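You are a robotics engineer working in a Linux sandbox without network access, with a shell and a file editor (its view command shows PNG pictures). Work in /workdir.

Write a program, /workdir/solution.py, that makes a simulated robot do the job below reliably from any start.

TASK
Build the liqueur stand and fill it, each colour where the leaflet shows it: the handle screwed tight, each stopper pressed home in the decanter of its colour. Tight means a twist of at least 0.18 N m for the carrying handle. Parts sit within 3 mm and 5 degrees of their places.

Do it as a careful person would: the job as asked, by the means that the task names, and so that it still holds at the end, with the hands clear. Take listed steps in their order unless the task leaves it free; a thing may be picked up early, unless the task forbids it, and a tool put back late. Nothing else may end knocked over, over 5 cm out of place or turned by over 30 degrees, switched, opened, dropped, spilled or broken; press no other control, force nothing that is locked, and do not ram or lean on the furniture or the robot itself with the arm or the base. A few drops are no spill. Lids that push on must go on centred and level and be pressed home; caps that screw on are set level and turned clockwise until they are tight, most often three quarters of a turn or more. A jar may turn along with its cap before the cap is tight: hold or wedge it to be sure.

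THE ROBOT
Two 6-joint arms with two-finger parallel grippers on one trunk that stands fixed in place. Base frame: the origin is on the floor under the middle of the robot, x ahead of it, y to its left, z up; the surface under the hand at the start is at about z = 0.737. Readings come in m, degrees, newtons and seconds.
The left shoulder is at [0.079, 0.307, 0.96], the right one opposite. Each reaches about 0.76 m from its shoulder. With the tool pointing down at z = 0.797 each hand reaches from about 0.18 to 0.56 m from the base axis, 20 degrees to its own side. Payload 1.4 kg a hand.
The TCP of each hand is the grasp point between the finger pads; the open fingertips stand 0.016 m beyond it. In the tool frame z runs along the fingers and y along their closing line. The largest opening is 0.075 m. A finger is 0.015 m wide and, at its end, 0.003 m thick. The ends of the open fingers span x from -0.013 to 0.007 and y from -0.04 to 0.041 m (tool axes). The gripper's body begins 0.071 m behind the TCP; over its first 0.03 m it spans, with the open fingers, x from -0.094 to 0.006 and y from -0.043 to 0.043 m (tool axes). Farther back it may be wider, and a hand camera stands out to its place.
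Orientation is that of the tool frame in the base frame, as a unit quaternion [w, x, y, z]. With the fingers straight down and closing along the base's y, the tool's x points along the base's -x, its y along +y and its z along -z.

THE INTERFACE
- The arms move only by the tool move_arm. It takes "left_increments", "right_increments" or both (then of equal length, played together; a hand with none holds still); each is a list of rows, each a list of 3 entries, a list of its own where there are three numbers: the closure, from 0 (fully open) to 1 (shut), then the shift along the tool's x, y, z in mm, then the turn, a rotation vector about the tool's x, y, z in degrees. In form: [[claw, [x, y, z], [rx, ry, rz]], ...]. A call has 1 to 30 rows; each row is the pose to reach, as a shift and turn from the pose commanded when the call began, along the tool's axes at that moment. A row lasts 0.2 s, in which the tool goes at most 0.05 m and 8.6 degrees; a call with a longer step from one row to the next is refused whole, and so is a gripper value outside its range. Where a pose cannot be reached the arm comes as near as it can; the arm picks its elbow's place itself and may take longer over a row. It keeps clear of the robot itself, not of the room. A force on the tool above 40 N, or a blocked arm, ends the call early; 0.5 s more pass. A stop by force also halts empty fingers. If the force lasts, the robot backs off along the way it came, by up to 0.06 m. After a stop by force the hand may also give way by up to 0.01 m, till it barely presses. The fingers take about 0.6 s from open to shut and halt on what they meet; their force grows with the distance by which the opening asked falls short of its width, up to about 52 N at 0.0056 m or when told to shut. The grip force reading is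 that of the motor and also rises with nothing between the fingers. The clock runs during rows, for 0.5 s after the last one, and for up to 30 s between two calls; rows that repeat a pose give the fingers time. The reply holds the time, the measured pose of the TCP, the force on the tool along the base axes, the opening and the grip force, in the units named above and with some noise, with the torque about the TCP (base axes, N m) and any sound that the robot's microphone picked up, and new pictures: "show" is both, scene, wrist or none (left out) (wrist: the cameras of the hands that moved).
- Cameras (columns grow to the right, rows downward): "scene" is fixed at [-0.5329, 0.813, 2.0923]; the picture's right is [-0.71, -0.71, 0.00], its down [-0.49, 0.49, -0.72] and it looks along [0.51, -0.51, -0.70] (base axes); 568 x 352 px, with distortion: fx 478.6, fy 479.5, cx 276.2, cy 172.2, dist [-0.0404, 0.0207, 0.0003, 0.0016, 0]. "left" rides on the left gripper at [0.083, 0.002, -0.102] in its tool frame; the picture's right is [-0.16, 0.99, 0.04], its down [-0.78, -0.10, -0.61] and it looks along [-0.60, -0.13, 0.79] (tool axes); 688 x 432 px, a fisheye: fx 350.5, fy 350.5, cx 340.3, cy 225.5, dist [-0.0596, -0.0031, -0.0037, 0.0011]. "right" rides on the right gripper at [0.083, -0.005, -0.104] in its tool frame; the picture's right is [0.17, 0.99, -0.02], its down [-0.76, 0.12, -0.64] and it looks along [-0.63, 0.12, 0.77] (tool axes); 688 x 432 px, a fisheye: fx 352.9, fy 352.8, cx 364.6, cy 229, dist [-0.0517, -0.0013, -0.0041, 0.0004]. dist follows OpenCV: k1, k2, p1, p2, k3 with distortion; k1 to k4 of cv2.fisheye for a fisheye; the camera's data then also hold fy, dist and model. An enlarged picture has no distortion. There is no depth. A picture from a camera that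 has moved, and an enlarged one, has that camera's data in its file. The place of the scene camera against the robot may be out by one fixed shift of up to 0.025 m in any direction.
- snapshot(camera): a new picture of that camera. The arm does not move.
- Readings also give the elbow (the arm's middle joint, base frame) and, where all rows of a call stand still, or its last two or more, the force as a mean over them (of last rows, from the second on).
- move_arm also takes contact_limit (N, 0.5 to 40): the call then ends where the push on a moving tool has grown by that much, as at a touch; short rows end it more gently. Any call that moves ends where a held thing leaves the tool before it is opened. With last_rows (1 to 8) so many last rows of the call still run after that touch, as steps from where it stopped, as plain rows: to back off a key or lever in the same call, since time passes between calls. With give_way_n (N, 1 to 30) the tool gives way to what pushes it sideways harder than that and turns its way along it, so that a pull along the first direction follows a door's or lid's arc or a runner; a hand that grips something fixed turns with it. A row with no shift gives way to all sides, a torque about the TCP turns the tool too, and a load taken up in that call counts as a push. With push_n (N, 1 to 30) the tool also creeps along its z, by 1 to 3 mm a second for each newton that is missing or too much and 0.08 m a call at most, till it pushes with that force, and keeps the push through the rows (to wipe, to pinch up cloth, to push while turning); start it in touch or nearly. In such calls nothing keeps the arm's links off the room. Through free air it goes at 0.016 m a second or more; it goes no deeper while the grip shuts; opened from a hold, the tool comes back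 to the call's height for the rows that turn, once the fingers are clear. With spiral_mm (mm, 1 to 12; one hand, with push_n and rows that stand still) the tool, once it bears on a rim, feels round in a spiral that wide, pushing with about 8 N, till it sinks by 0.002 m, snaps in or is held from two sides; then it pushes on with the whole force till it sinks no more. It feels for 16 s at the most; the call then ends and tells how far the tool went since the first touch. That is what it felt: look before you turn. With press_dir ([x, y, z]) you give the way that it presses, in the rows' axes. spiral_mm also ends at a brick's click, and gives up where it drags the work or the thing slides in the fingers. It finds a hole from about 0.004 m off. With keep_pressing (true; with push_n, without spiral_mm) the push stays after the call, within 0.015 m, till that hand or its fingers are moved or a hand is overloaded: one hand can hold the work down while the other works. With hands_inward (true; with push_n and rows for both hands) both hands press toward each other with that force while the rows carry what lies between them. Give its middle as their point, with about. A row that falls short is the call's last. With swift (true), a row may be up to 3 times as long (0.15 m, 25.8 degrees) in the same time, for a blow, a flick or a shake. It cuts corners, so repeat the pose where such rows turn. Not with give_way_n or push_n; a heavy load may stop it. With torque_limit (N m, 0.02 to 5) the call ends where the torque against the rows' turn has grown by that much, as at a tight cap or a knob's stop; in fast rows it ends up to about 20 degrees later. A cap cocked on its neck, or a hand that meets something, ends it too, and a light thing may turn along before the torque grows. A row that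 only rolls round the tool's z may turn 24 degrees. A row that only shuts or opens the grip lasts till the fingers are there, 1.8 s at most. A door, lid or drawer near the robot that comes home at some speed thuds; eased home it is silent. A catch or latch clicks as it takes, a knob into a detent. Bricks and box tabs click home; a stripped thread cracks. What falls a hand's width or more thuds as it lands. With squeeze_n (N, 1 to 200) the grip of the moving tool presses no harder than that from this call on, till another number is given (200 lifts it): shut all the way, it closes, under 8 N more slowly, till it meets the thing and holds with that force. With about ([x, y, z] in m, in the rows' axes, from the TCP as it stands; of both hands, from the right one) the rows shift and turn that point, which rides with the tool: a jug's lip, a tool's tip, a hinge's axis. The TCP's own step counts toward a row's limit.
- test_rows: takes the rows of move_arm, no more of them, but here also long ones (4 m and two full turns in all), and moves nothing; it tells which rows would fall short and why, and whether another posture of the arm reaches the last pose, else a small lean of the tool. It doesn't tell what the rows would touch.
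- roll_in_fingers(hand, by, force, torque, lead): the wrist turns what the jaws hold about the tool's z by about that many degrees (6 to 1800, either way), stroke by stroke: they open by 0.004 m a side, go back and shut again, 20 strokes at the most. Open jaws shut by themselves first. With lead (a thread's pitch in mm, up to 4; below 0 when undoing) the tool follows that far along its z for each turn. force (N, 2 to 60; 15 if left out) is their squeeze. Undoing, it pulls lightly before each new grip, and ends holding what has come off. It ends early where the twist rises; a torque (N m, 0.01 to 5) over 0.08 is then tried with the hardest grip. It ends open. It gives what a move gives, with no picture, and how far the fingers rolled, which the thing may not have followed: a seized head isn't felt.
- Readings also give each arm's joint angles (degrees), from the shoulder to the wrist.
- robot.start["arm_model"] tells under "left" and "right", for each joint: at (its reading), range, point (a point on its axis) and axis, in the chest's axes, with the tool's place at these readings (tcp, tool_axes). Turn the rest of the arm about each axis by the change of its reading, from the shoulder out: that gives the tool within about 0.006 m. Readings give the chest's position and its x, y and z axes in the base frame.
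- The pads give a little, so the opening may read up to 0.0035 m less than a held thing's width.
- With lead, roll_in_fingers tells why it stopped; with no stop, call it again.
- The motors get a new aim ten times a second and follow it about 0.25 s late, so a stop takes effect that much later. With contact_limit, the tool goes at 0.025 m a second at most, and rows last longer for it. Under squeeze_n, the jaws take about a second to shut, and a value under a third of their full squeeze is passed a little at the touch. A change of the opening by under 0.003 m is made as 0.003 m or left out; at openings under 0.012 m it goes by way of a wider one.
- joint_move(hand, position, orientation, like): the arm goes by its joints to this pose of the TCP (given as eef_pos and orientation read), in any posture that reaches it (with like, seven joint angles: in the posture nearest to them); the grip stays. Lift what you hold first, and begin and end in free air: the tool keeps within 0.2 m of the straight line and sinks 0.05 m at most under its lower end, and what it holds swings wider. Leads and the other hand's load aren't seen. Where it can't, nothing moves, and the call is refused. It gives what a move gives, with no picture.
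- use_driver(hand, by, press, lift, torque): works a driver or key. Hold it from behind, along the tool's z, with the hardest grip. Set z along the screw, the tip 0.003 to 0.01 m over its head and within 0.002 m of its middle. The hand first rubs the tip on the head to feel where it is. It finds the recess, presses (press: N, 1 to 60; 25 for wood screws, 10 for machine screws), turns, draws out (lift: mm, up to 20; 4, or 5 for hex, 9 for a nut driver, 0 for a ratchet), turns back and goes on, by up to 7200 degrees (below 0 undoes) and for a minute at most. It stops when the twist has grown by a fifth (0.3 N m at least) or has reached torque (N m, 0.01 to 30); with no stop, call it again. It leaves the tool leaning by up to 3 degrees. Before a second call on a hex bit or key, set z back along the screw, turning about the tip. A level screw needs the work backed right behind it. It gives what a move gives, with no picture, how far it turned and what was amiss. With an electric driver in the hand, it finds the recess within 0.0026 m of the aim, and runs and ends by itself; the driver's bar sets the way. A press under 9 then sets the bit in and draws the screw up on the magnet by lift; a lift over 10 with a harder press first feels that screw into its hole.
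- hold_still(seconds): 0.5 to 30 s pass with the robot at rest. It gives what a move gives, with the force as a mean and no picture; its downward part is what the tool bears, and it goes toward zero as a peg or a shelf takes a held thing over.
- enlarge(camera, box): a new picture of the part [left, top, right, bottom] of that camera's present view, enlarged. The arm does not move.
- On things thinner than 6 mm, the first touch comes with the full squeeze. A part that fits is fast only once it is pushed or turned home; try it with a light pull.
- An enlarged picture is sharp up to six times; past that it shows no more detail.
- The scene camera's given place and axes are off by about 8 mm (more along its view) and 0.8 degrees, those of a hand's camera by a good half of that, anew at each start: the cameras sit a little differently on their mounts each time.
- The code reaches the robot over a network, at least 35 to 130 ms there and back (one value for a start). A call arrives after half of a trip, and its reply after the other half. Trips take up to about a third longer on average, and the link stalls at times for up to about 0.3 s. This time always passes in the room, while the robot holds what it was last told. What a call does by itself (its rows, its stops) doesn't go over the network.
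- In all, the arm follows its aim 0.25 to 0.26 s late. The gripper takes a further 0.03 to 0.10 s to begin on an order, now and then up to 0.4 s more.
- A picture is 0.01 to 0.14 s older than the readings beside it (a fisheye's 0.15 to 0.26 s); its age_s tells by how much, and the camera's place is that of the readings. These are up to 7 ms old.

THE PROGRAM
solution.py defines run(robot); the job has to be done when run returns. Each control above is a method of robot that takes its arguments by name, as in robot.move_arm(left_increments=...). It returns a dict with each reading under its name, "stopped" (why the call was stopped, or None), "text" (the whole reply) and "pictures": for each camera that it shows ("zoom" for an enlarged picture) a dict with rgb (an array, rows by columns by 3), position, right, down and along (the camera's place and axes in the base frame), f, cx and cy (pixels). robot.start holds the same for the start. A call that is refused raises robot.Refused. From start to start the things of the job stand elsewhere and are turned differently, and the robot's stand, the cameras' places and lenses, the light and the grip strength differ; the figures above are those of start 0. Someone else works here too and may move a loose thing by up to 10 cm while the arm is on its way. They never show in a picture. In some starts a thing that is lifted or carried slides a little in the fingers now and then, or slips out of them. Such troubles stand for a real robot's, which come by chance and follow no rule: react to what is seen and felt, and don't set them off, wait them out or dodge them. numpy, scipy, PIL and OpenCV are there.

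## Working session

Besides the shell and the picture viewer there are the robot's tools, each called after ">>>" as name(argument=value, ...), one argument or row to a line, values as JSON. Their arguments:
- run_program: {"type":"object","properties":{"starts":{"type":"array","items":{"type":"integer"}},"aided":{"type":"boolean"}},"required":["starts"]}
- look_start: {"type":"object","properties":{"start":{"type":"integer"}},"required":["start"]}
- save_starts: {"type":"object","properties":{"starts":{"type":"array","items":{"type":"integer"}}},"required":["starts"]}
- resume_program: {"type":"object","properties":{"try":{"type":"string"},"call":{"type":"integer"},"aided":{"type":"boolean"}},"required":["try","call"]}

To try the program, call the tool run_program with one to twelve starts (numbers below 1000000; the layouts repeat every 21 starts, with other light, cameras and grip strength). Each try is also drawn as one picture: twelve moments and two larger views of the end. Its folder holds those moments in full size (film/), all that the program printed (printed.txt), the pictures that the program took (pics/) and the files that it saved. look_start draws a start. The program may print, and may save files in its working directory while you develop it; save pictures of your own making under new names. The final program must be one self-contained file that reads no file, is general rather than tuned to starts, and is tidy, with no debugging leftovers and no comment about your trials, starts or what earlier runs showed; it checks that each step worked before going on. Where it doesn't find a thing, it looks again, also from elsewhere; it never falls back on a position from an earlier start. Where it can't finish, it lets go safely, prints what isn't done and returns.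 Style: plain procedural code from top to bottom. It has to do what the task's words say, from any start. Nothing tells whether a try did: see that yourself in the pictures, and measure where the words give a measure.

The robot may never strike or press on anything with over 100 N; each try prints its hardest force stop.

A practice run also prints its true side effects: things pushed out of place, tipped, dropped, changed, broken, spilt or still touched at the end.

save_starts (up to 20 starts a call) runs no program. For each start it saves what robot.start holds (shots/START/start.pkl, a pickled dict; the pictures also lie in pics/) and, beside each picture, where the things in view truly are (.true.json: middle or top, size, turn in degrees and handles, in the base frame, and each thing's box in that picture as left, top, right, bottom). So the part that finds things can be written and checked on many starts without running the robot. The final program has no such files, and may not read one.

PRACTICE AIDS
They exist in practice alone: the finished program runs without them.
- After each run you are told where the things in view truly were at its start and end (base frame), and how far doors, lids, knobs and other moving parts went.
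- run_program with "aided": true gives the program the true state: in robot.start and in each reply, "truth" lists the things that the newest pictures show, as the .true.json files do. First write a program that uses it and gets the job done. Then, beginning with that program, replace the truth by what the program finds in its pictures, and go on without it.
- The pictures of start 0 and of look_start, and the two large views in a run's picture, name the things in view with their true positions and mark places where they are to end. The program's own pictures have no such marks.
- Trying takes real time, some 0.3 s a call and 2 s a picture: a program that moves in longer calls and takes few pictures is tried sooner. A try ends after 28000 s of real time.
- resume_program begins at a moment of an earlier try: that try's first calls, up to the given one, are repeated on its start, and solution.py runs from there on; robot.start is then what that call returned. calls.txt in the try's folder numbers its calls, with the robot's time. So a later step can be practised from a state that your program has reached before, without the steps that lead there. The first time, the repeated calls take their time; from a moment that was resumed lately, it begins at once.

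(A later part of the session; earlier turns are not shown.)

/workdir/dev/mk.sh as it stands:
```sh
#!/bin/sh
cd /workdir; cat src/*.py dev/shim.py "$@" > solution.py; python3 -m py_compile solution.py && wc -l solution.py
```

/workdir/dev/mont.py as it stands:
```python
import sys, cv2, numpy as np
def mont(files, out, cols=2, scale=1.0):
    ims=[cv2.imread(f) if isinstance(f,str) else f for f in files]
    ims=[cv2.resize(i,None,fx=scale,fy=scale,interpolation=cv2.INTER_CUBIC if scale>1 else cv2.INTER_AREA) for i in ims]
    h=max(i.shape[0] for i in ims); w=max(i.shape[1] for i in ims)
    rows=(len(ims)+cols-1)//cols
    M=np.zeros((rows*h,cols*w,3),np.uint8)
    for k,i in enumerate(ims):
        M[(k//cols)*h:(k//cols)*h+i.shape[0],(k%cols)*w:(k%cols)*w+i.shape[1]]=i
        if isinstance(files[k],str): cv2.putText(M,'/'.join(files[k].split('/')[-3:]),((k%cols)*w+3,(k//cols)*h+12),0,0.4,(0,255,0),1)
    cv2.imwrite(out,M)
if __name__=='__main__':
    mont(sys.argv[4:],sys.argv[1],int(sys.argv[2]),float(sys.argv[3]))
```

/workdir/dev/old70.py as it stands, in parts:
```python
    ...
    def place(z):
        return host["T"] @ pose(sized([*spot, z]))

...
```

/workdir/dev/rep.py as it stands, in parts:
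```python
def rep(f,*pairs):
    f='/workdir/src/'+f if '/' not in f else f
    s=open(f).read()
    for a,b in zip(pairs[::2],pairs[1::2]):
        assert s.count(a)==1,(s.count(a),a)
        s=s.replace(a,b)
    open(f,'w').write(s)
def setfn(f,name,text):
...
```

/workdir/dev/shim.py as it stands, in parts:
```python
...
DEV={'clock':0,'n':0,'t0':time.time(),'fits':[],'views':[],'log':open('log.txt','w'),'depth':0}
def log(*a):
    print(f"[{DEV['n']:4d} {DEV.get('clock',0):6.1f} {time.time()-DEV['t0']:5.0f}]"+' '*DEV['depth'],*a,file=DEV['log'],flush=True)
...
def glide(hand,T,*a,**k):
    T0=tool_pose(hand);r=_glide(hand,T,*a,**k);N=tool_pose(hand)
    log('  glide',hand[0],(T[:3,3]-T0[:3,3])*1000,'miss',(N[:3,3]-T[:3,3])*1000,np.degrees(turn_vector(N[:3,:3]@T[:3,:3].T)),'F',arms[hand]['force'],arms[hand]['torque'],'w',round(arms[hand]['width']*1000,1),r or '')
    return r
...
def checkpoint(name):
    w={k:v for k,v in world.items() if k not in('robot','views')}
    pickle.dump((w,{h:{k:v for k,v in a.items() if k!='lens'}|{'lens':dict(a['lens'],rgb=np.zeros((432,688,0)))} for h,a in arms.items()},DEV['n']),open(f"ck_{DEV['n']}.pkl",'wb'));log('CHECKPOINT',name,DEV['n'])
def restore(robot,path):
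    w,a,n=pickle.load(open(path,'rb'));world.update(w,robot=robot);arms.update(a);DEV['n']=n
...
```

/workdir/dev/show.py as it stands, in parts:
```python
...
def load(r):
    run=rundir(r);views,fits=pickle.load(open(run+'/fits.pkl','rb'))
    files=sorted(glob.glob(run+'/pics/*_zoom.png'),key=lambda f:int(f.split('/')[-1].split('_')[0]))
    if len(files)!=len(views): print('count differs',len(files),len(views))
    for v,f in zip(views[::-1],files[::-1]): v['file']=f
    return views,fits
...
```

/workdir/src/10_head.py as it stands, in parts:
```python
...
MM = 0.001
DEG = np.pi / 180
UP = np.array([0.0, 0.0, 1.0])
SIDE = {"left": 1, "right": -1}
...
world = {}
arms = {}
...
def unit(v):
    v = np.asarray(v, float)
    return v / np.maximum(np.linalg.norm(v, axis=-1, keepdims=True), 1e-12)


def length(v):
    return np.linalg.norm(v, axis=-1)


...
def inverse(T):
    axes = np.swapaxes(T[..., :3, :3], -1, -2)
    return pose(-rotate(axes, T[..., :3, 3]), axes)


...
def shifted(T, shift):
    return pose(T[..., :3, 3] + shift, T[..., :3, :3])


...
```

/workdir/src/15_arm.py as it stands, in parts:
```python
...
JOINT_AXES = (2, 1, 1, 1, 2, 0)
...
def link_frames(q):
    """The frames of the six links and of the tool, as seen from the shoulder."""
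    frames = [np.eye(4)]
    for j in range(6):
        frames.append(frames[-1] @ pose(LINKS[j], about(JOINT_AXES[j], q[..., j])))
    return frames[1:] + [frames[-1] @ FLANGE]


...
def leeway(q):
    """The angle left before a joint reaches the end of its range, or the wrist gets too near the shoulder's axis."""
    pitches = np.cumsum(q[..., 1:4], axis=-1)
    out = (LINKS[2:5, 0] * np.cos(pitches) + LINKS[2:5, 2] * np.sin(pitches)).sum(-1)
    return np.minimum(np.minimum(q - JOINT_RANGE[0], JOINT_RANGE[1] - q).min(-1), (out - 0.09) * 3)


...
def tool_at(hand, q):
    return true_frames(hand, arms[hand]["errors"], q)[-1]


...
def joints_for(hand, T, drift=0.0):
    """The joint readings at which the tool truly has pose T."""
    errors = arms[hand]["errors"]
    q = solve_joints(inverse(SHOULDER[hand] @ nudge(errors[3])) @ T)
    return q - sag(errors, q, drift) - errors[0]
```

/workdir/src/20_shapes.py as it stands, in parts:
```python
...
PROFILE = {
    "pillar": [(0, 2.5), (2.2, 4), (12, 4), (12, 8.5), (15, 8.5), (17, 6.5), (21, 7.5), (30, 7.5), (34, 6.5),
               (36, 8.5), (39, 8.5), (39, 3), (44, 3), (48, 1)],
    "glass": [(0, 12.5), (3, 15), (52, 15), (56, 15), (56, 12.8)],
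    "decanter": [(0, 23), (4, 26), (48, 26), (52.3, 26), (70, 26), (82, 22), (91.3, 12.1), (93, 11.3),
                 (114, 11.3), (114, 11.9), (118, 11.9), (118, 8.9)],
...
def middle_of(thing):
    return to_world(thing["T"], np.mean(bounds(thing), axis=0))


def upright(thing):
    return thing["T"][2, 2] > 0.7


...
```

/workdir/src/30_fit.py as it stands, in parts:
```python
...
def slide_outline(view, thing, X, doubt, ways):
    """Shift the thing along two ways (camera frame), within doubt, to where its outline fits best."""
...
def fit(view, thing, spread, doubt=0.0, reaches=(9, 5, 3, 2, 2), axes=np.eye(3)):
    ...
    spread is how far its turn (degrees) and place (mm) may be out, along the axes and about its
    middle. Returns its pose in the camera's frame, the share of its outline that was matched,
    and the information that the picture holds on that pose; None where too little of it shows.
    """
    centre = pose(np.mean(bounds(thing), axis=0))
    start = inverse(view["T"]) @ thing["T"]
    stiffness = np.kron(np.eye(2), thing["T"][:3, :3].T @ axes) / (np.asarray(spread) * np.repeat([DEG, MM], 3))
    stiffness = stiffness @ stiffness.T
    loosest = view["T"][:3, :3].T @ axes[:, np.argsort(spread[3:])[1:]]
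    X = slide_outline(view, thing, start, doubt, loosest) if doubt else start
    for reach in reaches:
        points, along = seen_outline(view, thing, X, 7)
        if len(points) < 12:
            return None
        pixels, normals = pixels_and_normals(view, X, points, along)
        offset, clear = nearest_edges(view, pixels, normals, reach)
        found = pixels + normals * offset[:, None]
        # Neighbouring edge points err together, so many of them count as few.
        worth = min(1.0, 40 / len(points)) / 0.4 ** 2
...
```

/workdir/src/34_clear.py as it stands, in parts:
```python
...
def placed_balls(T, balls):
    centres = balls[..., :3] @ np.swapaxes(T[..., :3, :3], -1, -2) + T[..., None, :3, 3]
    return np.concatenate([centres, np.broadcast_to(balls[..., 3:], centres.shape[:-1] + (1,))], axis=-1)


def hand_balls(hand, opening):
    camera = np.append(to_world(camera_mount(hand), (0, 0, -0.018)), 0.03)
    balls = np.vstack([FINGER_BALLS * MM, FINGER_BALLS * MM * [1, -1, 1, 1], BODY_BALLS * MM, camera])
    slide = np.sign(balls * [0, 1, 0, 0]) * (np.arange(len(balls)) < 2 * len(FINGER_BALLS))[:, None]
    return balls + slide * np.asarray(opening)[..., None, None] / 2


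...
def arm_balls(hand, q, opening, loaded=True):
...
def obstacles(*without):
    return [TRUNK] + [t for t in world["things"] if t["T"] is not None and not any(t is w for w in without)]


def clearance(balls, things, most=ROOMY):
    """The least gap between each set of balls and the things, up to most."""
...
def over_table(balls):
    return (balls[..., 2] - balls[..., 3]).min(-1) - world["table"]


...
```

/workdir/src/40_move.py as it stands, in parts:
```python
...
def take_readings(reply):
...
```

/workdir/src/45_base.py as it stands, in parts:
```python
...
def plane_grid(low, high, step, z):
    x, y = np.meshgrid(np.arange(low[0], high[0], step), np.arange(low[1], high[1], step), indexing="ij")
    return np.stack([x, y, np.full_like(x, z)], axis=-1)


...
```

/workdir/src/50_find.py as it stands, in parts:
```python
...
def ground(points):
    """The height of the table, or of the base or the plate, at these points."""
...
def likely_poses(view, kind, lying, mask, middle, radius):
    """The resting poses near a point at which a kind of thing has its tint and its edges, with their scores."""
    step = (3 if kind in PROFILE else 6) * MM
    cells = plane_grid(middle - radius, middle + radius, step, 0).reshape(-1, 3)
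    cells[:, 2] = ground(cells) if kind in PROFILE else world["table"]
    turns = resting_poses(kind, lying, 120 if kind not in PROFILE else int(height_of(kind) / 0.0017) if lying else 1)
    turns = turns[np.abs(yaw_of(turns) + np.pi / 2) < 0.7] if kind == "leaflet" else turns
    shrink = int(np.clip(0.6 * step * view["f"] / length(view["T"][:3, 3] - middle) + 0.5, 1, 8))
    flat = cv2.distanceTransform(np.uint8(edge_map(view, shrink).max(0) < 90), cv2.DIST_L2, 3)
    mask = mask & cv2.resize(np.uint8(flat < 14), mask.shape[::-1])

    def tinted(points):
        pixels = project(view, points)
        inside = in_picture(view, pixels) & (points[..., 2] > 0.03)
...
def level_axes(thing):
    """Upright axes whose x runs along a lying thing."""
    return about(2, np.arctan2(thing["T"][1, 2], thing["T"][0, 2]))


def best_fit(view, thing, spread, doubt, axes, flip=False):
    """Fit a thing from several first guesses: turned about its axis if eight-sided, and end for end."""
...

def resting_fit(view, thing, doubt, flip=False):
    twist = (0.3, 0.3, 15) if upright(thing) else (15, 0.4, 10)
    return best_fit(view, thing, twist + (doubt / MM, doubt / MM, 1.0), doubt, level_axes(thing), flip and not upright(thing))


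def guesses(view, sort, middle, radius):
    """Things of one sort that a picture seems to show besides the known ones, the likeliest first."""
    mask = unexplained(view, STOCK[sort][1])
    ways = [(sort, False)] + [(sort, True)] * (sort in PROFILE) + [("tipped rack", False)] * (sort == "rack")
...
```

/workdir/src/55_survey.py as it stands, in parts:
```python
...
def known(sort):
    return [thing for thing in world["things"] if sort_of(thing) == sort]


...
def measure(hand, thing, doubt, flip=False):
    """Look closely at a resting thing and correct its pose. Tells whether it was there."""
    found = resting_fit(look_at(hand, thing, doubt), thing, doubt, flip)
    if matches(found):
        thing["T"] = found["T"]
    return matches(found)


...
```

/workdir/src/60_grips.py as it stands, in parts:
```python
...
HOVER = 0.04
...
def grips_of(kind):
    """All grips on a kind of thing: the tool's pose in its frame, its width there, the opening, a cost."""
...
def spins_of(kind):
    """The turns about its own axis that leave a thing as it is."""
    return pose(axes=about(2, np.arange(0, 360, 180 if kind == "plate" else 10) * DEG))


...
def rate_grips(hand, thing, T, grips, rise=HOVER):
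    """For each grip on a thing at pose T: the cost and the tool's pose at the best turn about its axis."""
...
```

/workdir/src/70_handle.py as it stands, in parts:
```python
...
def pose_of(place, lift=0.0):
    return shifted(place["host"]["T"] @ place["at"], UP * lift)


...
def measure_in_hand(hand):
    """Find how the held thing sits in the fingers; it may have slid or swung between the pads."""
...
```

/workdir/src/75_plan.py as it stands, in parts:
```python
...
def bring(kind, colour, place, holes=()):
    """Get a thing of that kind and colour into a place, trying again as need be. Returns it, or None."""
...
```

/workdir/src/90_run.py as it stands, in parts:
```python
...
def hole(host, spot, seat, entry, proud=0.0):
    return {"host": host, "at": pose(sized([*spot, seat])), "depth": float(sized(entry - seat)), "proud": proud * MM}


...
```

```bash
cd /workdir && cat dev/lib.py dev/c2.py dev/rep.py dev/show.py | head -120; grep -n "have\|PLAN" runs/016_start0/log.txt | cut -c1-170
```

```text
import glob, pickle, time, sys, json
for _f in sorted(glob.glob('/workdir/src/*.py')): exec(compile(open(_f).read(),_f,'exec'))
from mont import mont
np.set_printoptions(precision=3,suppress=True,linewidth=200)
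if 'TIP' not in globals(): TIP=.016
def draw(view,things,im=None,col=(0,255,0),spacing=7):
    if im is None: im=view['rgb'][...,::-1].copy()
    for t in things:
        if t['T'] is None or t.get('rough'): continue
        X=inverse(view['T'])@t['T'];P,D=seen_outline(view,t,X,spacing)
        for u in project(view,to_world(X,P)): cv2.circle(im,(int(round(u[0]*8)),int(round(u[1]*8))),7,col,-1,cv2.LINE_AA,3)
    return im
from lib import *
from show import load
def loadrun(r,ck=None):
    run='/workdir/runs/'+r.replace('_','_start')
    f=sorted(glob.glob(run+'/ck_*.pkl'),key=lambda f:int(f.split('_')[-1][:-4]))[0] if ck is None else f'{run}/ck_{ck}.pkl'
    w,a,n=pickle.load(open(f,'rb'));world.clear();world.update(w);arms.update(a)
    views,fits=load(r)
    for v in views: v['cache']={};place_view(v)
    return views
def img(v):
    v['rgb']=cv2.imread(v['file'])[...,::-1].copy();return v
if __name__=='__main__':
    V=loadrun('008_14');v=img([v for v in V if v['n']==78][0])
    im=cv2.resize(v['rgb'][240:560,20:540,::-1],None,fx=3,fy=3,interpolation=cv2.INTER_CUBIC)
    for x in range(0,im.shape[1],100): cv2.putText(im,str(x),(x,15),0,.5,(0,0,255));cv2.line(im,(x,15),(x,30),(0,0,255))
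    cv2.imwrite('/workdir/v/a.png',im)
    print(world['scale'],v['f'],to_local(v['T'],middle_of(v['target'])))
def rep(f,*pairs):
    f='/workdir/src/'+f if '/' not in f else f
    s=open(f).read()
    for a,b in zip(pairs[::2],pairs[1::2]):
        assert s.count(a)==1,(s.count(a),a)
        s=s.replace(a,b)
    open(f,'w').write(s)
def setfn(f,name,text):
    import re
    f='/workdir/src/'+f if '/' not in f else f
    s=open(f).read()
    m=re.search(r'^def '+name+r'\(.*?(?=^\S|\Z)',s,re.S|re.M) if False else None
    i=s.index('\ndef '+name+'(')+1
    m=re.search(r'\n\n\n(?=\S|\Z)',s[i:])
    j=i+m.end() if m else len(s)
    open(f,'w').write(s[:i]+(text.strip('\n')+'\n\n\n' if text.strip() else '')+s[j:])
# usage: show.py out cols scale run:filter ... ; filter = python expr over n,kind,by,match
import sys,pickle,cv2,glob,numpy as np
from mont import mont
def rundir(r): return '/workdir/runs/'+r.replace('_','_start') if 'start' not in r else r
def load(r):
    run=rundir(r);views,fits=pickle.load(open(run+'/fits.pkl','rb'))
    files=sorted(glob.glob(run+'/pics/*_zoom.png'),key=lambda f:int(f.split('/')[-1].split('_')[0]))
    if len(files)!=len(views): print('count differs',len(files),len(views))
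    for v,f in zip(views[::-1],files[::-1]): v['file']=f
    return views,fits
if __name__=='__main__':
  ims=[]
  for a in sys.argv[4:]:
    r,ex=a.split(':',1);views,fits=load(r)
    for v in views:
        F=[f for f in fits if f['n']==v['n']];f=max(F,key=lambda f:f['match']) if F else dict(n=v['n'],kind='',by=v['by'],match=0,pix=[])
        if eval(ex,{},f):
            im=cv2.imread(v.get('file',''))
            if im is None: continue
            for u in f['pix']: cv2.circle(im,(int(round(u[0]*8)),int(round(u[1]*8))),6,(0,255,0),-1,cv2.LINE_AA,3)
            cv2.putText(im,f"{r} {v['n']} {f['by']} {f['kind']} {f['match']:.2f}",(5,24),0,.8,(0,0,255),2);ims.append(im)
  print(len(ims));mont(ims[:40],'/workdir/v/'+sys.argv[1]+'.png',int(sys.argv[2]),float(sys.argv[3]))
49:[  98  178.3   153]   have base None [458.56 -47.28 773.29] up 0
50:[  98  178.3   153]   have leaflet None [762.31 -45.96 887.79] up 0
51:[  98  178.3   153]   have tipped rack wood [385.06 -75.22 764.93] up 0.82
52:[  98  178.3   153]   have decanter pink [589.07 -48.98 798.45] up 0.72
53:[  98  178.3   153]   have glass pink [311.1  -71.12 767.8 ] up 0.91
54:[  98  178.3   153]   have glass pink [ 602.31 -156.04  767.96] up 0.85
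55:[  98  178.3   153]   have pillar brass [ 297.4  -113.09  763.83] up 0.77
56:[  98  178.3   153]   have pillar brass [321.68  12.5  763.94] up 0.76
57:[  98  178.3   153]   have plate wood [507.29 249.8  762.75] up 0.96
58:[  98  178.3   153]   have stopper pink [278.48 264.23 753.4 ] lying 0.84
59:[  98  178.3   153]   have stopper blue [284.67 402.6  752.84] lying 0.78
60:[  98  178.3   153]   have pillar brass [403.67 395.88 764.14] up 0.8
61:[  98  178.3   153]   have rest None [507.28 249.8  751.27] up 0
62:[  98  178.3   153]   have glass blue [ 348.98 -303.58  767.91] up 0.98
63:[  98  178.3   153]   have glass blue [ 391.52 -352.52  767.91] up 0.84
64:[  98  178.3   153]   have glass pink [ 314.32 -379.79  767.98] up 0.87
65:[  98  178.3   153]   have glass blue [ 600.87 -465.62  768.2 ] up 0.83
66:[  98  178.3   153]   have handle brass [ 549.28 -569.11  755.88] lying 0.71
67:[  98  178.3   153]   have pillar brass [285.04  76.67 764.16] up 0.7
68:[  98  178.3   153]   have decanter blue [ 683.04 -449.9   798.22] up 0.75
75:[  98  178.3   153]  PLAN pillar 0.97 left direct [403.5  396.91 775.05] [ 0.02 -0.13 -0.99] to [527.56  54.17 750.33] cpu 0
116:[ 132  225.2   194]  PLAN pillar 0.84 right direct [321.68  12.5  774.92] [-0. -0. -1.] to [ 525.35 -149.94  751.2 ] cpu 0
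154:[ 162  268.6   235]  PLAN pillar inf None direct None  to [393.56  56.43 750.52] cpu 1
```

```bash
cd /workdir && ls runs/016_start0 | head -30; grep -n "PLAN" runs/016_start8/log.txt runs/016_start13/log.txt| cut -c5-170
```

```text
calls.txt
ck_132.pkl
ck_162.pkl
ck_98.pkl
film
film.png
fits.pkl
log.txt
pics
printed.txt
solution.py
/016_start8/log.txt:77:[ 106  186.3   174]  PLAN pillar 1.08 right direct [507.9   3.  780. ] [ 0.06  0.38 -0.92] to [ 588.43 -173.58  755.31] cpu 0
/016_start8/log.txt:117:[ 137  228.6   216]  PLAN pillar 1.23 right direct [407.63 172.01 779.7 ] [ 0.4   0.3  -0.87] to [582.15 -33.56 755.46] cpu 0
/016_start8/log.txt:157:[ 169  268.8   258]  PLAN pillar 1.12 right direct [310.99 142.22 780.51] [ 0.25  0.05 -0.97] to [ 377.7  -182.64  755.56] cpu 0
/016_start8/log.txt:199:[ 203  311.5   296]  PLAN pillar 0.8 left direct [426.2  305.72 780.48] [-0.  0. -1.] to [370.83 -43.76 756.08] cpu 0
/016_start8/log.txt:236:[ 232  357.0   337]  PLAN plate 0.94 left direct [624.99 202.43 772.92] [ 0.6   0.22 -0.77] to [ 478.62 -109.49  795.81] cpu 0
/016_start8/log.txt:304:[ 266  401.6   388]  PLAN handle 1.78 right direct [ 632.87 -563.49  767.88] [ 0.67  0.25 -0.69] to [ 479.53 -107.54  805.28] cpu 0
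/016_start8/log.txt:457:[ 417  707.3   783]  PLAN glass 0.75 right direct [ 370.94 -248.6   801.9 ] [-0.02  0.01 -1.  ] to [ 422.57 -167.61  768.16] cpu 0
/016_start8/log.txt:508:[ 460  759.4   837]  PLAN glass 0.91 right direct [ 540.11 -277.93  801.87] [ 0.13 -0.   -0.99] to [ 483.07 -164.4   768.72] cpu 0
/016_start8/log.txt:548:[ 492  798.3   875]  PLAN glass 1.08 right direct [ 641.56 -305.31  801.16] [ 0.5  -0.01 -0.87] to [ 541.1  -162.16  768.1 ] cpu 0
/016_start8/log.txt:589:[ 525  837.9   915]  PLAN glass 0.81 right direct [ 390.73 -455.78  801.96] [ 0.12 -0.06 -0.99] to [417.67 -53.24 768.02] cpu 0
/016_start8/log.txt:627:[ 554  874.4   954]  PLAN glass 1.13 right direct [ 371.74 -323.34  801.95] [ 0.01 -0.1  -0.99] to [476.97 -51.05 768.47] cpu 0
/016_start8/log.txt:668:[ 589  922.6  1005]  PLAN glass 0.98 right direct [ 497.66 -468.35  801.47] [ 0.36 -0.13 -0.92] to [537.63 -48.95 768.34] cpu 0
/016_start8/log.txt:713:[ 626  971.0  1054]  PLAN decanter 2.54 right direct [ 794.33 -489.41  851.71] [ 0.97 -0.21 -0.13] to [ 423.23 -109.58  768.03] cpu 0
/016_start8/log.txt:726:[ 634  985.0  1068]  PLAN decanter 2.92 right direct [ 797.43 -486.77  852.36] [ 0.97 -0.22 -0.13] to [ 423.23 -109.58  768.03] cpu 0
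/016_start8/log.txt:739:[ 643  998.4  1082]  PLAN decanter 3.03 right direct [ 797.23 -486.67  852.25] [ 0.97 -0.18 -0.14] to [ 423.23 -109.58  768.03] cpu 0
/016_start8/log.txt:752:[ 649 1009.3  1095]  PLAN decanter 2.67 right direct [ 796.61 -485.98  852.6 ] [ 0.97 -0.22 -0.13] to [ 423.23 -109.58  768.03] cpu 0
/016_start8/log.txt:765:[ 656 1024.2  1109]  PLAN decanter 2.79 right direct [ 796.94 -486.46  852.07] [ 0.95 -0.27 -0.13] to [ 423.23 -109.58  768.03] cpu 0
/016_start8/log.txt:778:[ 663 1036.3  1122]  PLAN decanter 2.82 right direct [ 796.49 -487.6   852.37] [ 0.97 -0.18 -0.13] to [ 423.23 -109.58  768.03] cpu 0
/016_start8/log.txt:791:[ 670 1049.0  1135]  PLAN decanter 2.78 right direct [ 796.44 -487.05  851.86] [ 0.97 -0.18 -0.13] to [ 423.23 -109.58  768.03] cpu 0
/016_start8/log.txt:804:[ 677 1061.6  1148]  PLAN decanter 2.87 right direct [ 797.21 -486.27  852.09] [ 0.96 -0.26 -0.14] to [ 423.23 -109.58  768.03] cpu 0
/016_start8/log.txt:821:[ 684 1074.2  1163]  PLAN decanter 2.81 right direct [ 796.94 -485.79  852.25] [ 0.95 -0.28 -0.14] to [ 423.23 -109.58  768.03] cpu 0
/016_start8/log.txt:834:[ 691 1087.2  1176]  PLAN decanter 2.89 right direct [ 796.45 -487.4   852.22] [ 0.98 -0.16 -0.13] to [ 423.23 -109.58  768.03] cpu 0
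/016_start13/log.txt:75:[  90  138.7   128]  PLAN pillar 0.77 right direct [299.37 -31.08 783.21] [ 0.  0. -1.] to [ 531.02 -155.23  757.22] cpu 0
/016_start13/log.txt:127:[ 125  184.2   169]  PLAN pillar 0.79 left direct [382.12 161.84 783.38] [ 0. -0. -1.] to [515.41  68.44 757.47] cpu 0
/016_start13/log.txt:171:[ 162  235.2   219]  PLAN pillar 0.73 right direct [329.61 -76.56 783.13] [ 0. -0. -1.] to [ 385.79 -165.19  758.59] cpu 0
/016_start13/log.txt:189:[ 175  254.1   237]  PLAN pillar 0.74 right direct [329.99 -75.69 783.19] [ 0.01 -0.   -1.  ] to [ 385.79 -165.19  758.59] cpu 0
/016_start13/log.txt:225:[ 202  284.5   270]  PLAN pillar 0.91 left direct [363.14 292.09 783.28] [-0.  0. -1.] to [370.1   58.4  757.52] cpu 0
/016_start13/log.txt:268:[ 237  327.5   308]  PLAN plate 0.39 left direct [507.71 233.23 775.8 ] [ 0.34 -0.02 -0.94] to [450.65 -49.07 799.39] cpu 0
/016_start13/log.txt:310:[ 270  363.5   343]  PLAN handle 1.42 right direct [ 420.02 -346.51  765.39] [ 0.28 -0.26 -0.92] to [450.1  -48.7  808.43] cpu 0
/016_start13/log.txt:487:[ 448  673.4   746]  PLAN glass 0.8 right direct [ 497.6  -218.73  805.57] [ 0.25  0.06 -0.97] to [ 515.44 -106.83  770.68] cpu 0
/016_start13/log.txt:530:[ 483  713.2   786]  PLAN glass 1.07 right direct [ 336.21 -321.96  805.79] [-0.11  0.2  -0.97] to [511.81 -44.35 771.39] cpu 0
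/016_start13/log.txt:571:[ 515  750.4   823]  PLAN glass 1.05 right direct [ 603.21 -135.26  804.93] [ 0.48  0.15 -0.87] to [508.46  17.2  770.95] cpu 0
/016_start13/log.txt:615:[ 551  791.9   866]  PLAN glass 0.7 right direct [ 342.8  -239.72  806.  ] [ 0.   -0.01 -1.  ] to [ 395.04 -115.36  771.69] cpu 0
/016_start13/log.txt:653:[ 582  828.5   902]  PLAN glass 0.7 right direct [ 379.52 -495.3   805.99] [-0. -0. -1.] to [389.99 -52.99 770.62] cpu 0
/016_start13/log.txt:694:[ 615  867.6   944]  PLAN glass 0.98 right direct [ 627.45 -224.45  804.95] [ 0.5   0.04 -0.87] to [386.57   9.91 770.92] cpu 0
/016_start13/log.txt:736:[ 651  911.6   990]  PLAN decanter 0.7 right direct [614.37   7.21 859.72] [ 0.55  0.44 -0.71] to [ 455.22 -106.79  771.55] cpu 0
/016_start13/log.txt:777:[ 686  951.6  1034]  PLAN decanter 0.72 right direct [ 676.5  -343.57  859.63] [ 0.7  -0.04 -0.71] to [447.73  10.64 771.08] cpu 0
/016_start13/log.txt:821:[ 722  995.9  1084]  PLAN stopper inf None direct None  to [ 454.23 -108.16  883.47] cpu 2
```

```bash
cd /workdir/dev && python3 show.py a 3 0.6 '016_8:n in (685,688,689,694)' '016_0:by=="scan" and n<80' && grep -n "have" ../runs/016_start{3,8,13}/log.txt | cut -d']' -f2- | cut -c1-80 | paste - - 
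```

```text
3
   have base None [ 516.17 -114.18  781.9 ] up 0	   have leaflet None [793.89  97.72 896.57] up 0
   have glass blue [ 431.95 -259.63  776.24] up 0.82	   have stopper pink [520.31 120.11 761.65] lying 0.8
   have stopper blue [313.68  -4.16 760.91] lying 0.86	   have pillar brass [356.84 -64.76 772.58] up 0.8
   have pillar brass [294.26 -46.11 772.21] up 0.73	   have pillar brass [515.72  53.04 772.39] up 0.76
   have decanter blue [ 527.81 -271.21  806.81] up 0.74	   have glass pink [ 351.81 -400.02  776.24] up 0.81
   have glass pink [ 391.21 -458.36  776.8 ] up 0.79	   have glass blue [ 423.46 -393.21  776.46] up 0.84
   have glass pink [ 607.83 -262.51  776.19] up 0.85	   have handle brass [ 689.44 -339.66  763.68] lying 0.78
   have plate wood [473.63 289.39 775.34] up 0.89	   have rack wood [335.24 260.77 762.6 ] up 0.93
   have glass blue [384.33  26.93 776.15] up 0.84	   have pillar brass [433.46 427.31 772.92] up 0.85
   have rest None [473.63 289.4  759.99] up 0	   have decanter pink [569.39  72.89 806.92] up 0.78
   have base None [ 479.62 -108.91  779.  ] up 0	   have decanter pink [669.28 -86.64 805.08] up 0.75
   have glass pink [ 370.4  -248.38  773.39] up 0.95	   have glass pink [ 541.12 -277.97  773.43] up 0.79
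   have glass pink [ 645.52 -305.43  773.71] up 0.59	   have stopper pink [480.96  84.4  758.43] lying 0.82
   have pillar brass [508.37   6.05 769.54] up 0.83	   have glass blue [ 372.21 -323.61  773.49] up 0.91
   have glass blue [ 391.65 -456.23  773.52] up 0.75	   have glass blue [ 500.52 -469.42  773.57] up 0.8
   have handle brass [ 679.56 -537.48  760.3 ] lying 0.75	   have plate wood [628.6  203.71 768.5 ] up 0.93
   have rack wood [358.45 152.82 757.93] up 0.84	   have stopper blue [292.44  60.67 757.76] lying 0.73
   have pillar brass [313.01 142.64 769.71] up 0.75	   have pillar brass [410.82 174.42 769.7 ] up 0.75
   have rest None [628.59 203.72 756.28] up 0	   have pillar brass [426.18 305.74 769.4 ] up 0.81
   have leaflet None [ 829.21 -159.16  892.75] up 0	   have decanter blue [ 804.78 -491.73  805.1 ] up 0.7
   have base None [450.63 -48.62 782.2 ] up 0	   have leaflet None [761.16 -57.18 893.85] up 0
   have decanter blue [616.08   8.37 810.  ] up 0.79	   have glass pink [ 499.63 -218.31  776.21] up 0.77
   have glass pink [ 607.04 -134.12  776.36] up 0.81	   have pillar brass [329.61 -76.57 771.88] up 0.77
   have pillar brass [299.38 -31.07 771.96] up 0.78	   have plate wood [511.03 233.   768.97] up 0.93
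   have rack wood [309.65 219.82 758.72] up 0.96	   have stopper pink [365.15 320.63 758.95] lying 0.67
   have stopper blue [256.09 378.77 758.71] lying 0.77	   have pillar brass [363.13 292.14 772.03] up 0.8
   have pillar brass [382.13 161.84 772.13] up 0.81	   have rest None [511.02 233.01 758.24] up 0
   have glass pink [ 336.19 -320.6   776.39] up 0.9	   have glass blue [ 342.82 -239.87  776.36] up 0.82
   have glass blue [ 379.48 -495.38  776.35] up 0.74	   have handle brass [ 429.37 -354.82  762.62] lying 0.7
   have glass blue [ 631.47 -224.1   776.39] up 0.77	   have decanter pink [ 678.43 -343.87  809.91] up 0.73
```

View /workdir/v/a.png

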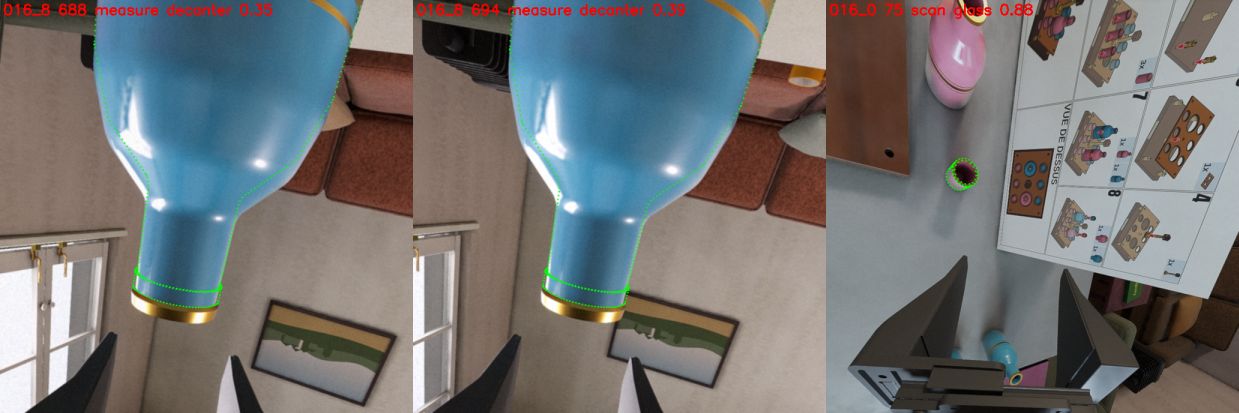

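```bash
cd /workdir/dev && cat > why.py <<'E'
# why.py run ck kind colour : why can a thing not be picked?
from lib import *
def load_ck(r,ck):
    run='/workdir/runs/'+r.replace('_','_start');w,a,n=pickle.load(open(f'{run}/ck_{ck}.pkl','rb'));world.clear();world.update(w);arms.update(a)
def why(thing,T,rise=HOVER):
    G=grips_of(thing['kind'])
    for hand in SIDE:
        tools=(T@spins_of(thing['kind'])@G['T'][:,None]).reshape(-1,4,4);op=np.repeat(G['opening'],len(tools)//len(G['T']))
        low=over_table(placed_balls(tools,hand_balls(hand,op)));q=joints_for(hand,tools);lw=leeway(q);lw2=leeway(joints_for(hand,shifted(tools,UP*rise)))
        a=low>.0005;b=a&(lw>DEG);c=b&(lw2>0)
        print(hand,'table ok',a.sum(),'reach',b.sum(),'best leeway',np.degrees(lw[a].max()).round(1) if a.any() else None,'rise',c.sum(),np.degrees(np.minimum(lw,lw2)[a].max()).round(1),end=' ')
        if c.any():
            B=arm_balls(hand,q[c],op[c],False);ok=np.ones(c.sum(),bool)
            for t in obstacles(thing)+[dict(thing,T=T,self=1)]:
                g=np.min([clearance(B+[0,0,u,0],[t],.014) for u in np.linspace(0,rise,3)],0)*(5 if 'self' in t else 1)
                if (g<MM).any(): print(f"[{t['kind']}{'*' if 'self' in t else ''} {(g<MM).sum()}]",end=' ')
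                ok&=g>MM
            print('free',ok.sum(),end='')
        print(' cost',rate_grips(hand,thing,T,G,rise)[0].min())
if __name__=='__main__':
    load_ck(*sys.argv[1:3])
    for t in known(sys.argv[3]):
        print(t['kind'],t['colour'],middle_of(t),t['T'][:3,2]);why(t,t['T'])
E
OMP_NUM_THREADS=1 python3 why.py 016_3 254 handle; OMP_NUM_THREADS=1 python3 why.py 016_13 722 stopper
```

```text
handle brass [ 0.689 -0.34   0.764] [ 0.469 -0.883 -0.002]
left table ok 590 reach 0 best leeway -12.4 rise 0 -12.4  cost inf
right table ok 590 reach 18 best leeway 22.9 rise 16 20.6 [glass 16] [handle* 1] free 0 cost inf
stopper pink [0.365 0.321 0.759] [-0.527 -0.85   0.006]
left table ok 252 reach 184 best leeway 44.2 rise 184 41.9 [rack 60] free 124 cost 0.24805392518026045
right table ok 252 reach 0 best leeway -12.5 rise 0 -12.5  cost inf
stopper blue [0.256 0.379 0.759] [0.745 0.668 0.002]
left table ok 242 reach 108 best leeway 37.3 rise 108 35.9 [trunk 34] [rack 108] free 0 cost inf
right table ok 242 reach 0 best leeway -12.5 rise 0 -12.5  cost inf
```

```bash
cd /workdir/dev && python3 show.py a 3 0.6 '016_13:kind=="stopper" and n<100' && cat > /tmp/gaps.py <<'E'
import sys;sys.path.insert(0,'/workdir/dev')
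from lib import *
import json
for s in range(21):
    f=glob.glob(f'/workdir/shots/{s}/pics/*scene*.true.json')[0];tr=json.load(open(f))
    if isinstance(tr,dict): tr=tr.get('things',tr)
    if s==0: print(tr[0])
E
python3 /tmp/gaps.py; sed -n 1,40p fake.py
```

```text
2
{'name': 'liqueur stand base', 'centre': [0.467, -0.036, 0.771], 'size': [0.243, 0.173, 0.067], 'yaw': -89.0, 'tilt': 0, 'foot_top_z': [0.737, 0.804], 'box': [226, 156, 287, 205]}
from lib import *
class Fake:
    class Refused(Exception): pass
    def __init__(s,start):
        s.start=start;s.T={h:read_pose(start,h) for h in SIDE};s.w={h:.075 for h in SIDE};s.clock=0;s.calls=0
    def reply(s):
        r={'stopped':None,'clock':s.clock,'text':''}
        for h in SIDE:
            q=Rotation.from_matrix(s.T[h][:3,:3]).as_quat()
            r.update({h+'_eef_pos':s.T[h][:3,3],h+'_orientation':np.roll(q,1),h+'_gripper_width':s.w[h],h+'_wrist_force':[0,0,0],h+'_torque':[0,0,0]})
        return r
    def move_arm(s,left_increments=None,right_increments=None,**k):
        s.calls+=1
        for h,rows in(('left',left_increments),('right',right_increments)):
            if rows:
                A=nudge(np.array([[0]*6]+[list(np.array(r[2])*DEG)+list(np.array(r[1])*MM) for r in rows]));d=as_nudge(inverse(A[:-1])@A[1:])
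                assert length(d[:,:3]).max()<8.6*DEG and length(d[:,3:]).max()<.05,d
                s.T[h]=s.T[h]@A[-1];s.w[h]=.075*(1-rows[-1][0]);s.clock+=.5+.2*len(rows)
        return s.reply()
KIND={'base':'base','pillar':'pillar','plate':'plate','glass':'glass','decanter':'decanter','handle':'handle','stopper':'stopper'}
def truth_things(tr):
    out=[]
    for t in tr:
        k=t['name'].split()[-1];th={'kind':k};a=np.radians(t['yaw'])
        if k in SLAB: th['T']=pose([*t['centre'][:2],t['foot_top_z'][0]],about(2,a))
        elif t['tilt']<45: th['T']=pose([*t['centre'][:2],t['foot_top_z'][0]])
        else:
            R=about(2,a+(np.pi/2 if k=='stopper' else -np.pi/2))@about(1,np.pi/2);th['T']=pose([*t['centre'][:2],t['foot_top_z'][0]+radius_of(k)],R)@pose((0,0,-height_of(k)/2))
        out.append(th)
    return out
def layout(n):
    st=pickle.load(open(f'/workdir/shots/{n}/start.pkl','rb'));wake_up(Fake(st));tr={}
    for m in (n,n+21,n+42):
      for f in glob.glob(f'/workdir/shots/{m}/pics/*.true.json'):
        for t in json.load(open(f))['things']: tr[t['name'],round(t['centre'][0],2),round(t['centre'][1],2)]=t
      break
    tr=list(tr.values());b=[t for t in tr if 'base' in t['name']][0]
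    world.update(scale=b['size'][0]/.244,table=b['foot_top_z'][0]);world['things']=truth_things(tr)
    return world['things']
if __name__=='__main__':
```

View /workdir/v/a.png

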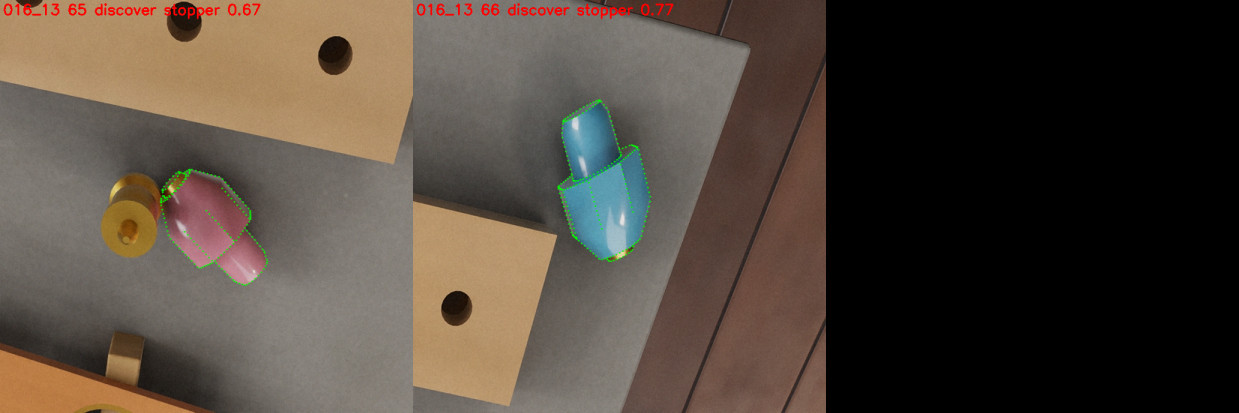

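```bash
cd /workdir/dev && python3 - <<'E'
from rep import *
rep('30_fit.py','''    loosest = view["T"][:3, :3].T @ axes[:, np.argsort(spread[3:])[1:]]
    X = slide_outline(view, thing, start, doubt, loosest) if doubt else start
''','''    shifts = view["T"][:3, :3].T @ axes * spread[3:] / max(spread[3:])
    most_visible = np.linalg.svd(np.cross(unit((start @ centre)[:3, 3]), shifts.T))[0][:, :2]
    X = slide_outline(view, thing, start, doubt, shifts @ most_visible) if doubt else start
''')
setfn('50_find.py','resting_fit','''
def resting_fit(view, thing, doubt, flip=False):
    """Fit a thing that stands or lies; the more level the view, the more it may tell of the height."""
    twist = (0.3, 0.3, 15) if upright(thing) else (15, 0.4, 10)
    level = 1 - abs(unit(view["T"][:3, 3] - middle_of(thing))[2]) if view else 0
    spread = twist + (doubt / MM, doubt / MM, 1 + 0.6 * doubt / MM * level ** 2)
    return best_fit(view, thing, spread, doubt, level_axes(thing), flip and not upright(thing))
''')
rep('50_find.py','''    cells = plane_grid(middle - radius, middle + radius, step, 0).reshape(-1, 3)
    cells[:, 2] = ground(cells) if kind in PROFILE else world["table"]
''','''    cells = plane_grid(middle - radius, np.minimum(middle + radius, 1.2 if kind == "leaflet" else 0.92), step, 0).reshape(-1, 3)
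    cells[:, 2] = ground(cells)
    cells = cells if kind in PROFILE else cells[cells[:, 2] == world["table"]]
''')
E
cat > x8.py <<'E'
_play,_lead=play,lead_in
K=[]
def play(h,*a,**k):
    r=_play(h,*a,**k);A=arms[h]
    if not r: K.append((h,A['aim'],A['q'],A['force'],A['torque'],A['drift']))
    return r
def lead_in(h,place):
    r=_lead(h,place)
    if r and place['host']['kind']=='decanter':
        checkpoint('stopper in');T=tool_at(h,arms[h]['aim']);S=arms[h]['held']
        for z in range(0,19,3):
            if glide(h,shifted(T,-UP*z*MM),.1): break
            DEV['fitlog']=0;measure_in_hand(h);measure(h,place['host'],.002);DEV['fitlog']=1;log('STOPPER',(inverse(pose_of(place))@S['T'])[:3,3]*1000,[(t['name'][-7:],t['foot_top_z'],t['tilt']) for t in DEV.get('truth',[]) if length(np.array(t['centre'][:2])-S['T'][:2,3])<.03])
        glide(h,T)
    return r
def main(robot):
    restore(robot,'/workdir/runs/016_start13/ck_722.pkl');take_readings(robot.start)
    d=[t for t in known('decanter') if t['colour']=='pink'][0]
    print(bool(bring('stopper','pink',hole(d,(0,0),103,118,10))))
    pickle.dump(K,open('K.pkl','wb'))
E
./mk.sh dev/x8.py
```

```text
1984 solution.py
```

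>>> resume_program(
  try="016_start13",
  call=722,
  aided=true,
)

```text
start 13: the program ran to its end; ended at 1054 s after 59 calls; force stops 0; side effects: the hand isn't clear of liqueur pink stopper; picture: runs/017_start13/film.png
truly, at the start (base frame, m): liqueur stand base middle [0.459, -0.052, 0.779], turned -87.0 degrees; brass pillar middle [0.378, 0.288, 0.769], turned -135.0 degrees; brass pillar middle [0.337, -0.077, 0.769], turned -4.0 degrees; brass pillar middle [0.395, 0.157, 0.769], turned 170.0 degrees; brass pillar middle [0.307, -0.031, 0.769], turned -115.0 degrees; gallery plate middle [0.524, 0.226, 0.767], turned 85.0 degrees; opaline glass middle [0.505, -0.221, 0.773], turned -74.0 degrees; opaline glass middle [0.34, -0.32, 0.773], turned -25.0 degrees; opaline glass middle [0.613, -0.139, 0.773], turned -25.0 degrees; opaline glass middle [0.636, -0.229, 0.773], turned 162.0 degrees; opaline glass middle [0.382, -0.495, 0.773], turned 99.0 degrees; opaline glass middle [0.349, -0.24, 0.773], turned 75.0 degrees; opaline decanter middle [0.681, -0.35, 0.807], turned -149.0 degrees; opaline decanter middle [0.624, 0.003, 0.807], turned -97.0 degrees; carrying handle middle [0.433, -0.356, 0.76], turned 138.0 degrees; stopper middle [0.381, 0.317, 0.755], turned -33.0 degrees
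truly, at the end (base frame, m): liqueur stand base middle [0.459, -0.052, 0.779], turned -87.0 degrees; brass pillar middle [0.38, 0.056, 0.781], turned -18.0 degrees; brass pillar middle [0.391, -0.166, 0.781], turned -66.0 degrees; brass pillar middle [0.527, 0.063, 0.781], turned -27.0 degrees; brass pillar middle [0.538, -0.159, 0.781], turned -134.0 degrees; gallery plate middle [0.459, -0.052, 0.799], turned 93.0 degrees; opaline glass middle [0.523, -0.111, 0.798], turned -67.0 degrees; opaline glass middle [0.521, -0.049, 0.798], turned -49.0 degrees; opaline glass middle [0.518, 0.014, 0.798], turned -20.0 degrees; opaline glass middle [0.396, 0.007, 0.798], turned 164.0 degrees; opaline glass middle [0.399, -0.055, 0.798], turned 177.0 degrees; opaline glass middle [0.402, -0.118, 0.798], turned 4.0 degrees; opaline decanter middle [0.457, 0.007, 0.831], turned -168.0 degrees; opaline decanter middle [0.463, -0.112, 0.831], turned -70.0 degrees; carrying handle middle [0.459, -0.052, 0.866], turned -70.0 degrees; stopper middle [0.457, 0.007, 0.901], turned 55.0 degrees
True
```

```bash
cd /workdir/dev && grep -n "PLAN\|CHECK" ../runs/017_start13/log.txt | cut -c1-200; tail -n 34 ../runs/017_start13/log.txt | cut -c1-190; cat > k1.py <<'E'
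from lib import *
K=pickle.load(open('/workdir/runs/017_start13/K.pkl','rb'))
D=[];Tq=[]
for h,aim,q,F,M,dr in K:
    fr=link_frames(q);p=fr[-1][:3,3]
    tau=[fr[j][:3,JOINT_AXES[j]]@(M+np.cross(p-fr[j][:3,3],F)) for j in range(6)]
    D.append(q-aim);Tq.append(tau)
D=np.array(D);Tq=np.array(Tq)
for j in range(6):
    k,b=np.polyfit(D[:,j],Tq[:,j],1);print(j,round(k,1),round(b,3),'res',np.std(Tq[:,j]-k*D[:,j]-b).round(3),'range',np.degrees(D[:,j]).min().round(2),np.degrees(D[:,j]).max().round(2),'fric',np.percentile(np.abs(Tq[:30,j]),[50,90]).round(2))
E
python3 k1.py; tail -3 ../runs/017_start13/calls.txt | cut -c1-150
```

```text
4:[ 722    0.0   892]  CHECKPOINT plan stopper 722
5:[ 722    0.0   892]  PLAN stopper 2.1 left direct [361.55 315.5  766.37] [ 0.24  0.3  -0.93] to [447.93  12.2  882.51] cpu 0
52:[ 756 1038.9   944]  CHECKPOINT stopper in 756
[ 751 1032.1   933]     glide l [-0.29  0.33  1.01] miss [-0.22 -0.11 -1.16] [ 0.    0.08 -0.07] F [ 2.8 -0.8 -1.3] [-0.05 -0.01  0.  ] w 24.1 
[ 752 1033.2   934]     glide l [0.22 0.11 1.16] miss [-0.33 -0.26 -0.6 ] [ 0.    0.04 -0.02] F [ 2.4  0.  -2.9] [-0.03  0.03  0.01] w 24.1 
[ 753 1034.4   936]     glide l [0.33 0.26 0.6 ] miss [ 0.62 -0.67  0.69] [-0.08 -0.09 -0.07] F [-2.3  0.  -0.3] [-0.02 -0.02 -0.04] w 24.1 
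[ 754 1036.0   937]     glide l [-0.62  0.67 -8.69] miss [-0.44 -0.18  0.9 ] [ 0.    0.06 -0.04] F [ 3.4 -0.1  0.3] [-0.05  0.13  0.03] w 24.1 
[ 755 1037.5   940]     glide l [ 0.44  0.18 -7.9 ] miss [-0.24 -0.28  2.37] [ 0.    0.05 -0.03] F [-1.4  0.1  1. ] [-0.04  0.01  0.  ] w 24.1 
[ 756 1038.9   944]     glide l [ 0.24  0.28 -7.6 ] miss [-0.58 -0.09  3.38] [-0.18  0.1  -0.02] F [-3.8 -0.9  1.9] [-0.01  0.   -0.03] w 24.1 
[ 756 1038.9   944]  < lead_in True cpu 1.0
[ 756 1038.9   944]  CHECKPOINT stopper in 756
[ 757 1040.1   947]    glide l [ 0.43 -0.13 -3.39] miss [-0.15 -0.13  3.6 ] [-0.6   0.01  0.33] F [ 3.2 -0.2  0.2] [0.09 0.02 0.01] w 24.1 
[ 759 1040.1   950]  STOPPER [ 0.53 -0.66  0.7 ] [('ecanter', [0.768, 0.895], 0), ('stopper', [0.88, 0.921], 0)]
[ 760 1041.7   953]    glide l [ 0.15  0.13 -6.6 ] miss [-0.59 -0.18  6.08] [-1.25 -0.21  0.2 ] F [3.  0.2 1.3] [ 0.1  -0.02  0.04] w 24.1 
[ 762 1041.7   955]  STOPPER [ 0.88 -1.1  -0.05] [('ecanter', [0.768, 0.895], 0), ('stopper', [0.88, 0.922], 1)]
[ 763 1043.2   959]    glide l [ 0.59  0.18 -9.08] miss [-0.87 -0.3   8.74] [-1.83 -0.08 -0.01] F [-1.   0.5  4.7] [0.08 0.06 0.01] w 24.1 
[ 765 1043.2   962]  STOPPER [ 0.53 -0.74  1.07] [('ecanter', [0.768, 0.895], 0), ('stopper', [0.88, 0.922], 2)]
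[ 766 1044.8   965]    glide l [  0.87   0.3  -11.74] miss [-1.06 -0.55 11.23] [-2.25 -0.27  0.07] F [-0.2  0.8  5.2] [ 0.07  0.02 -0.01] w 24.1 
[ 768 1044.8   968]  STOPPER [ 0.7  -0.93  1.11] [('ecanter', [0.768, 0.895], 0), ('stopper', [0.88, 0.922], 2)]
[ 769 1046.4   971]    glide l [  1.06   0.55 -14.23] miss [-1.02 -0.85 13.16] [-3.17  0.04 -0.34] F [-5.6  1.4  7.9] [ 0.1   0.05 -0.01] w 24.1 
[ 771 1046.4   974]  STOPPER [ 1.55 -2.08 -1.11] [('ecanter', [0.768, 0.895], 0), ('stopper', [0.879, 0.923], 3)]
[ 772 1048.0   978]    glide l [  1.02   0.85 -16.16] miss [-1.45 -0.86 16.1 ] [-3.67 -0.29 -0.41] F [0.7 2.  7.1] [ 0.05  0.04 -0.02] w 24.1 
[ 774 1048.0   980]  STOPPER [ 0.88 -0.99  0.88] [('ecanter', [0.768, 0.895], 0), ('stopper', [0.879, 0.923], 4)]
[ 775 1049.5   984]    glide l [  1.45   0.86 -19.1 ] miss [-1.23 -0.98 18.68] [-4.21  0.16 -0.58] F [-3.1  2.3  7.7] [0.15 0.02 0.02] w 24.1 
[ 777 1049.5   987]  STOPPER [ 0.26 -0.37  1.91] [('ecanter', [0.768, 0.895], 0), ('stopper', [0.879, 0.923], 5)]
[ 778 1051.3   990]    glide l [ 1.23  0.98 -0.68] miss [-0.63 -0.17  3.95] [-1.22  0.17  0.16] F [0.8 0.6 0. ] [-0.11  0.03 -0.01] w 24.1 
[ 780 1054.2   993]    glide l [ 0.  0. 40.] miss [-0.03  0.07 -0.  ] [ 0.02  0.36 -0.07] F [ 1.9  0.3 -1.1] [ 0.01 -0.02 -0.03] w 40.1 
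[ 780 1054.2   993]  > sits_in left stopperpink dict
[ 781 1054.2   994]     fit sits_in stopper 0.80/421 d [-0.   -0.03  0.19] axis [-0.04 -0.01 57.3 ] foot [446.66  10.45 137.58]
[ 781 1054.2   994]     fit sits_in stopper 0.50/431 d [0.27 0.44 0.07] axis [-0.76 -1.43 57.27] foot [447.2   11.46 137.46]
[ 781 1054.2   994]     fit sits_in stopper 0.39/433 d [0.11 0.69 0.67] axis [-0.33 -1.23 57.28] foot [446.88  11.64 138.07]
[ 781 1054.2   994]     fit sits_in stopper 0.80/421 d [0.66 1.95 4.92] axis [-0.04 -0.02 57.3 ] foot [446.66  10.45 137.57]
[ 781 1054.2   994]     fit sits_in stopper 0.44/431 d [0.82 1.56 3.22] axis [-0.46 -1.24 57.28] foot [446.97  10.52 135.87]
[ 781 1054.2   994]     fit sits_in stopper 0.48/455 d [0.76 1.75 3.83] axis [-0.32 -0.98 57.29] foot [446.86  10.62 136.48]
[ 781 1054.2   994]  < sits_in True cpu 0.3
[ 781 1054.2   994] < bring stopperpink cpu 6.6
[ 781 1054.2   994] END cpu 7.40999001
0 -43.7 -0.035 res 0.602 range -0.52 0.3 fric [0.39 1.  ]
1 71.7 -0.035 res 0.836 range -1.42 0.56 fric [0.44 1.28]
2 -25.8 -0.047 res 0.599 range -0.72 2.08 fric [0.54 0.98]
3 3.6 0.0 res 0.274 range -2.29 1.13 fric [0.2  0.43]
4 18.3 -0.017 res 0.259 range -4.13 0.77 fric [0.15 0.59]
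5 2.5 0.018 res 0.102 range -1.54 0.77 fric [0.07 0.17]
779 1052.6 s move_arm
780 1054.2 s move_arm
781 1054.2 s enlarge
```

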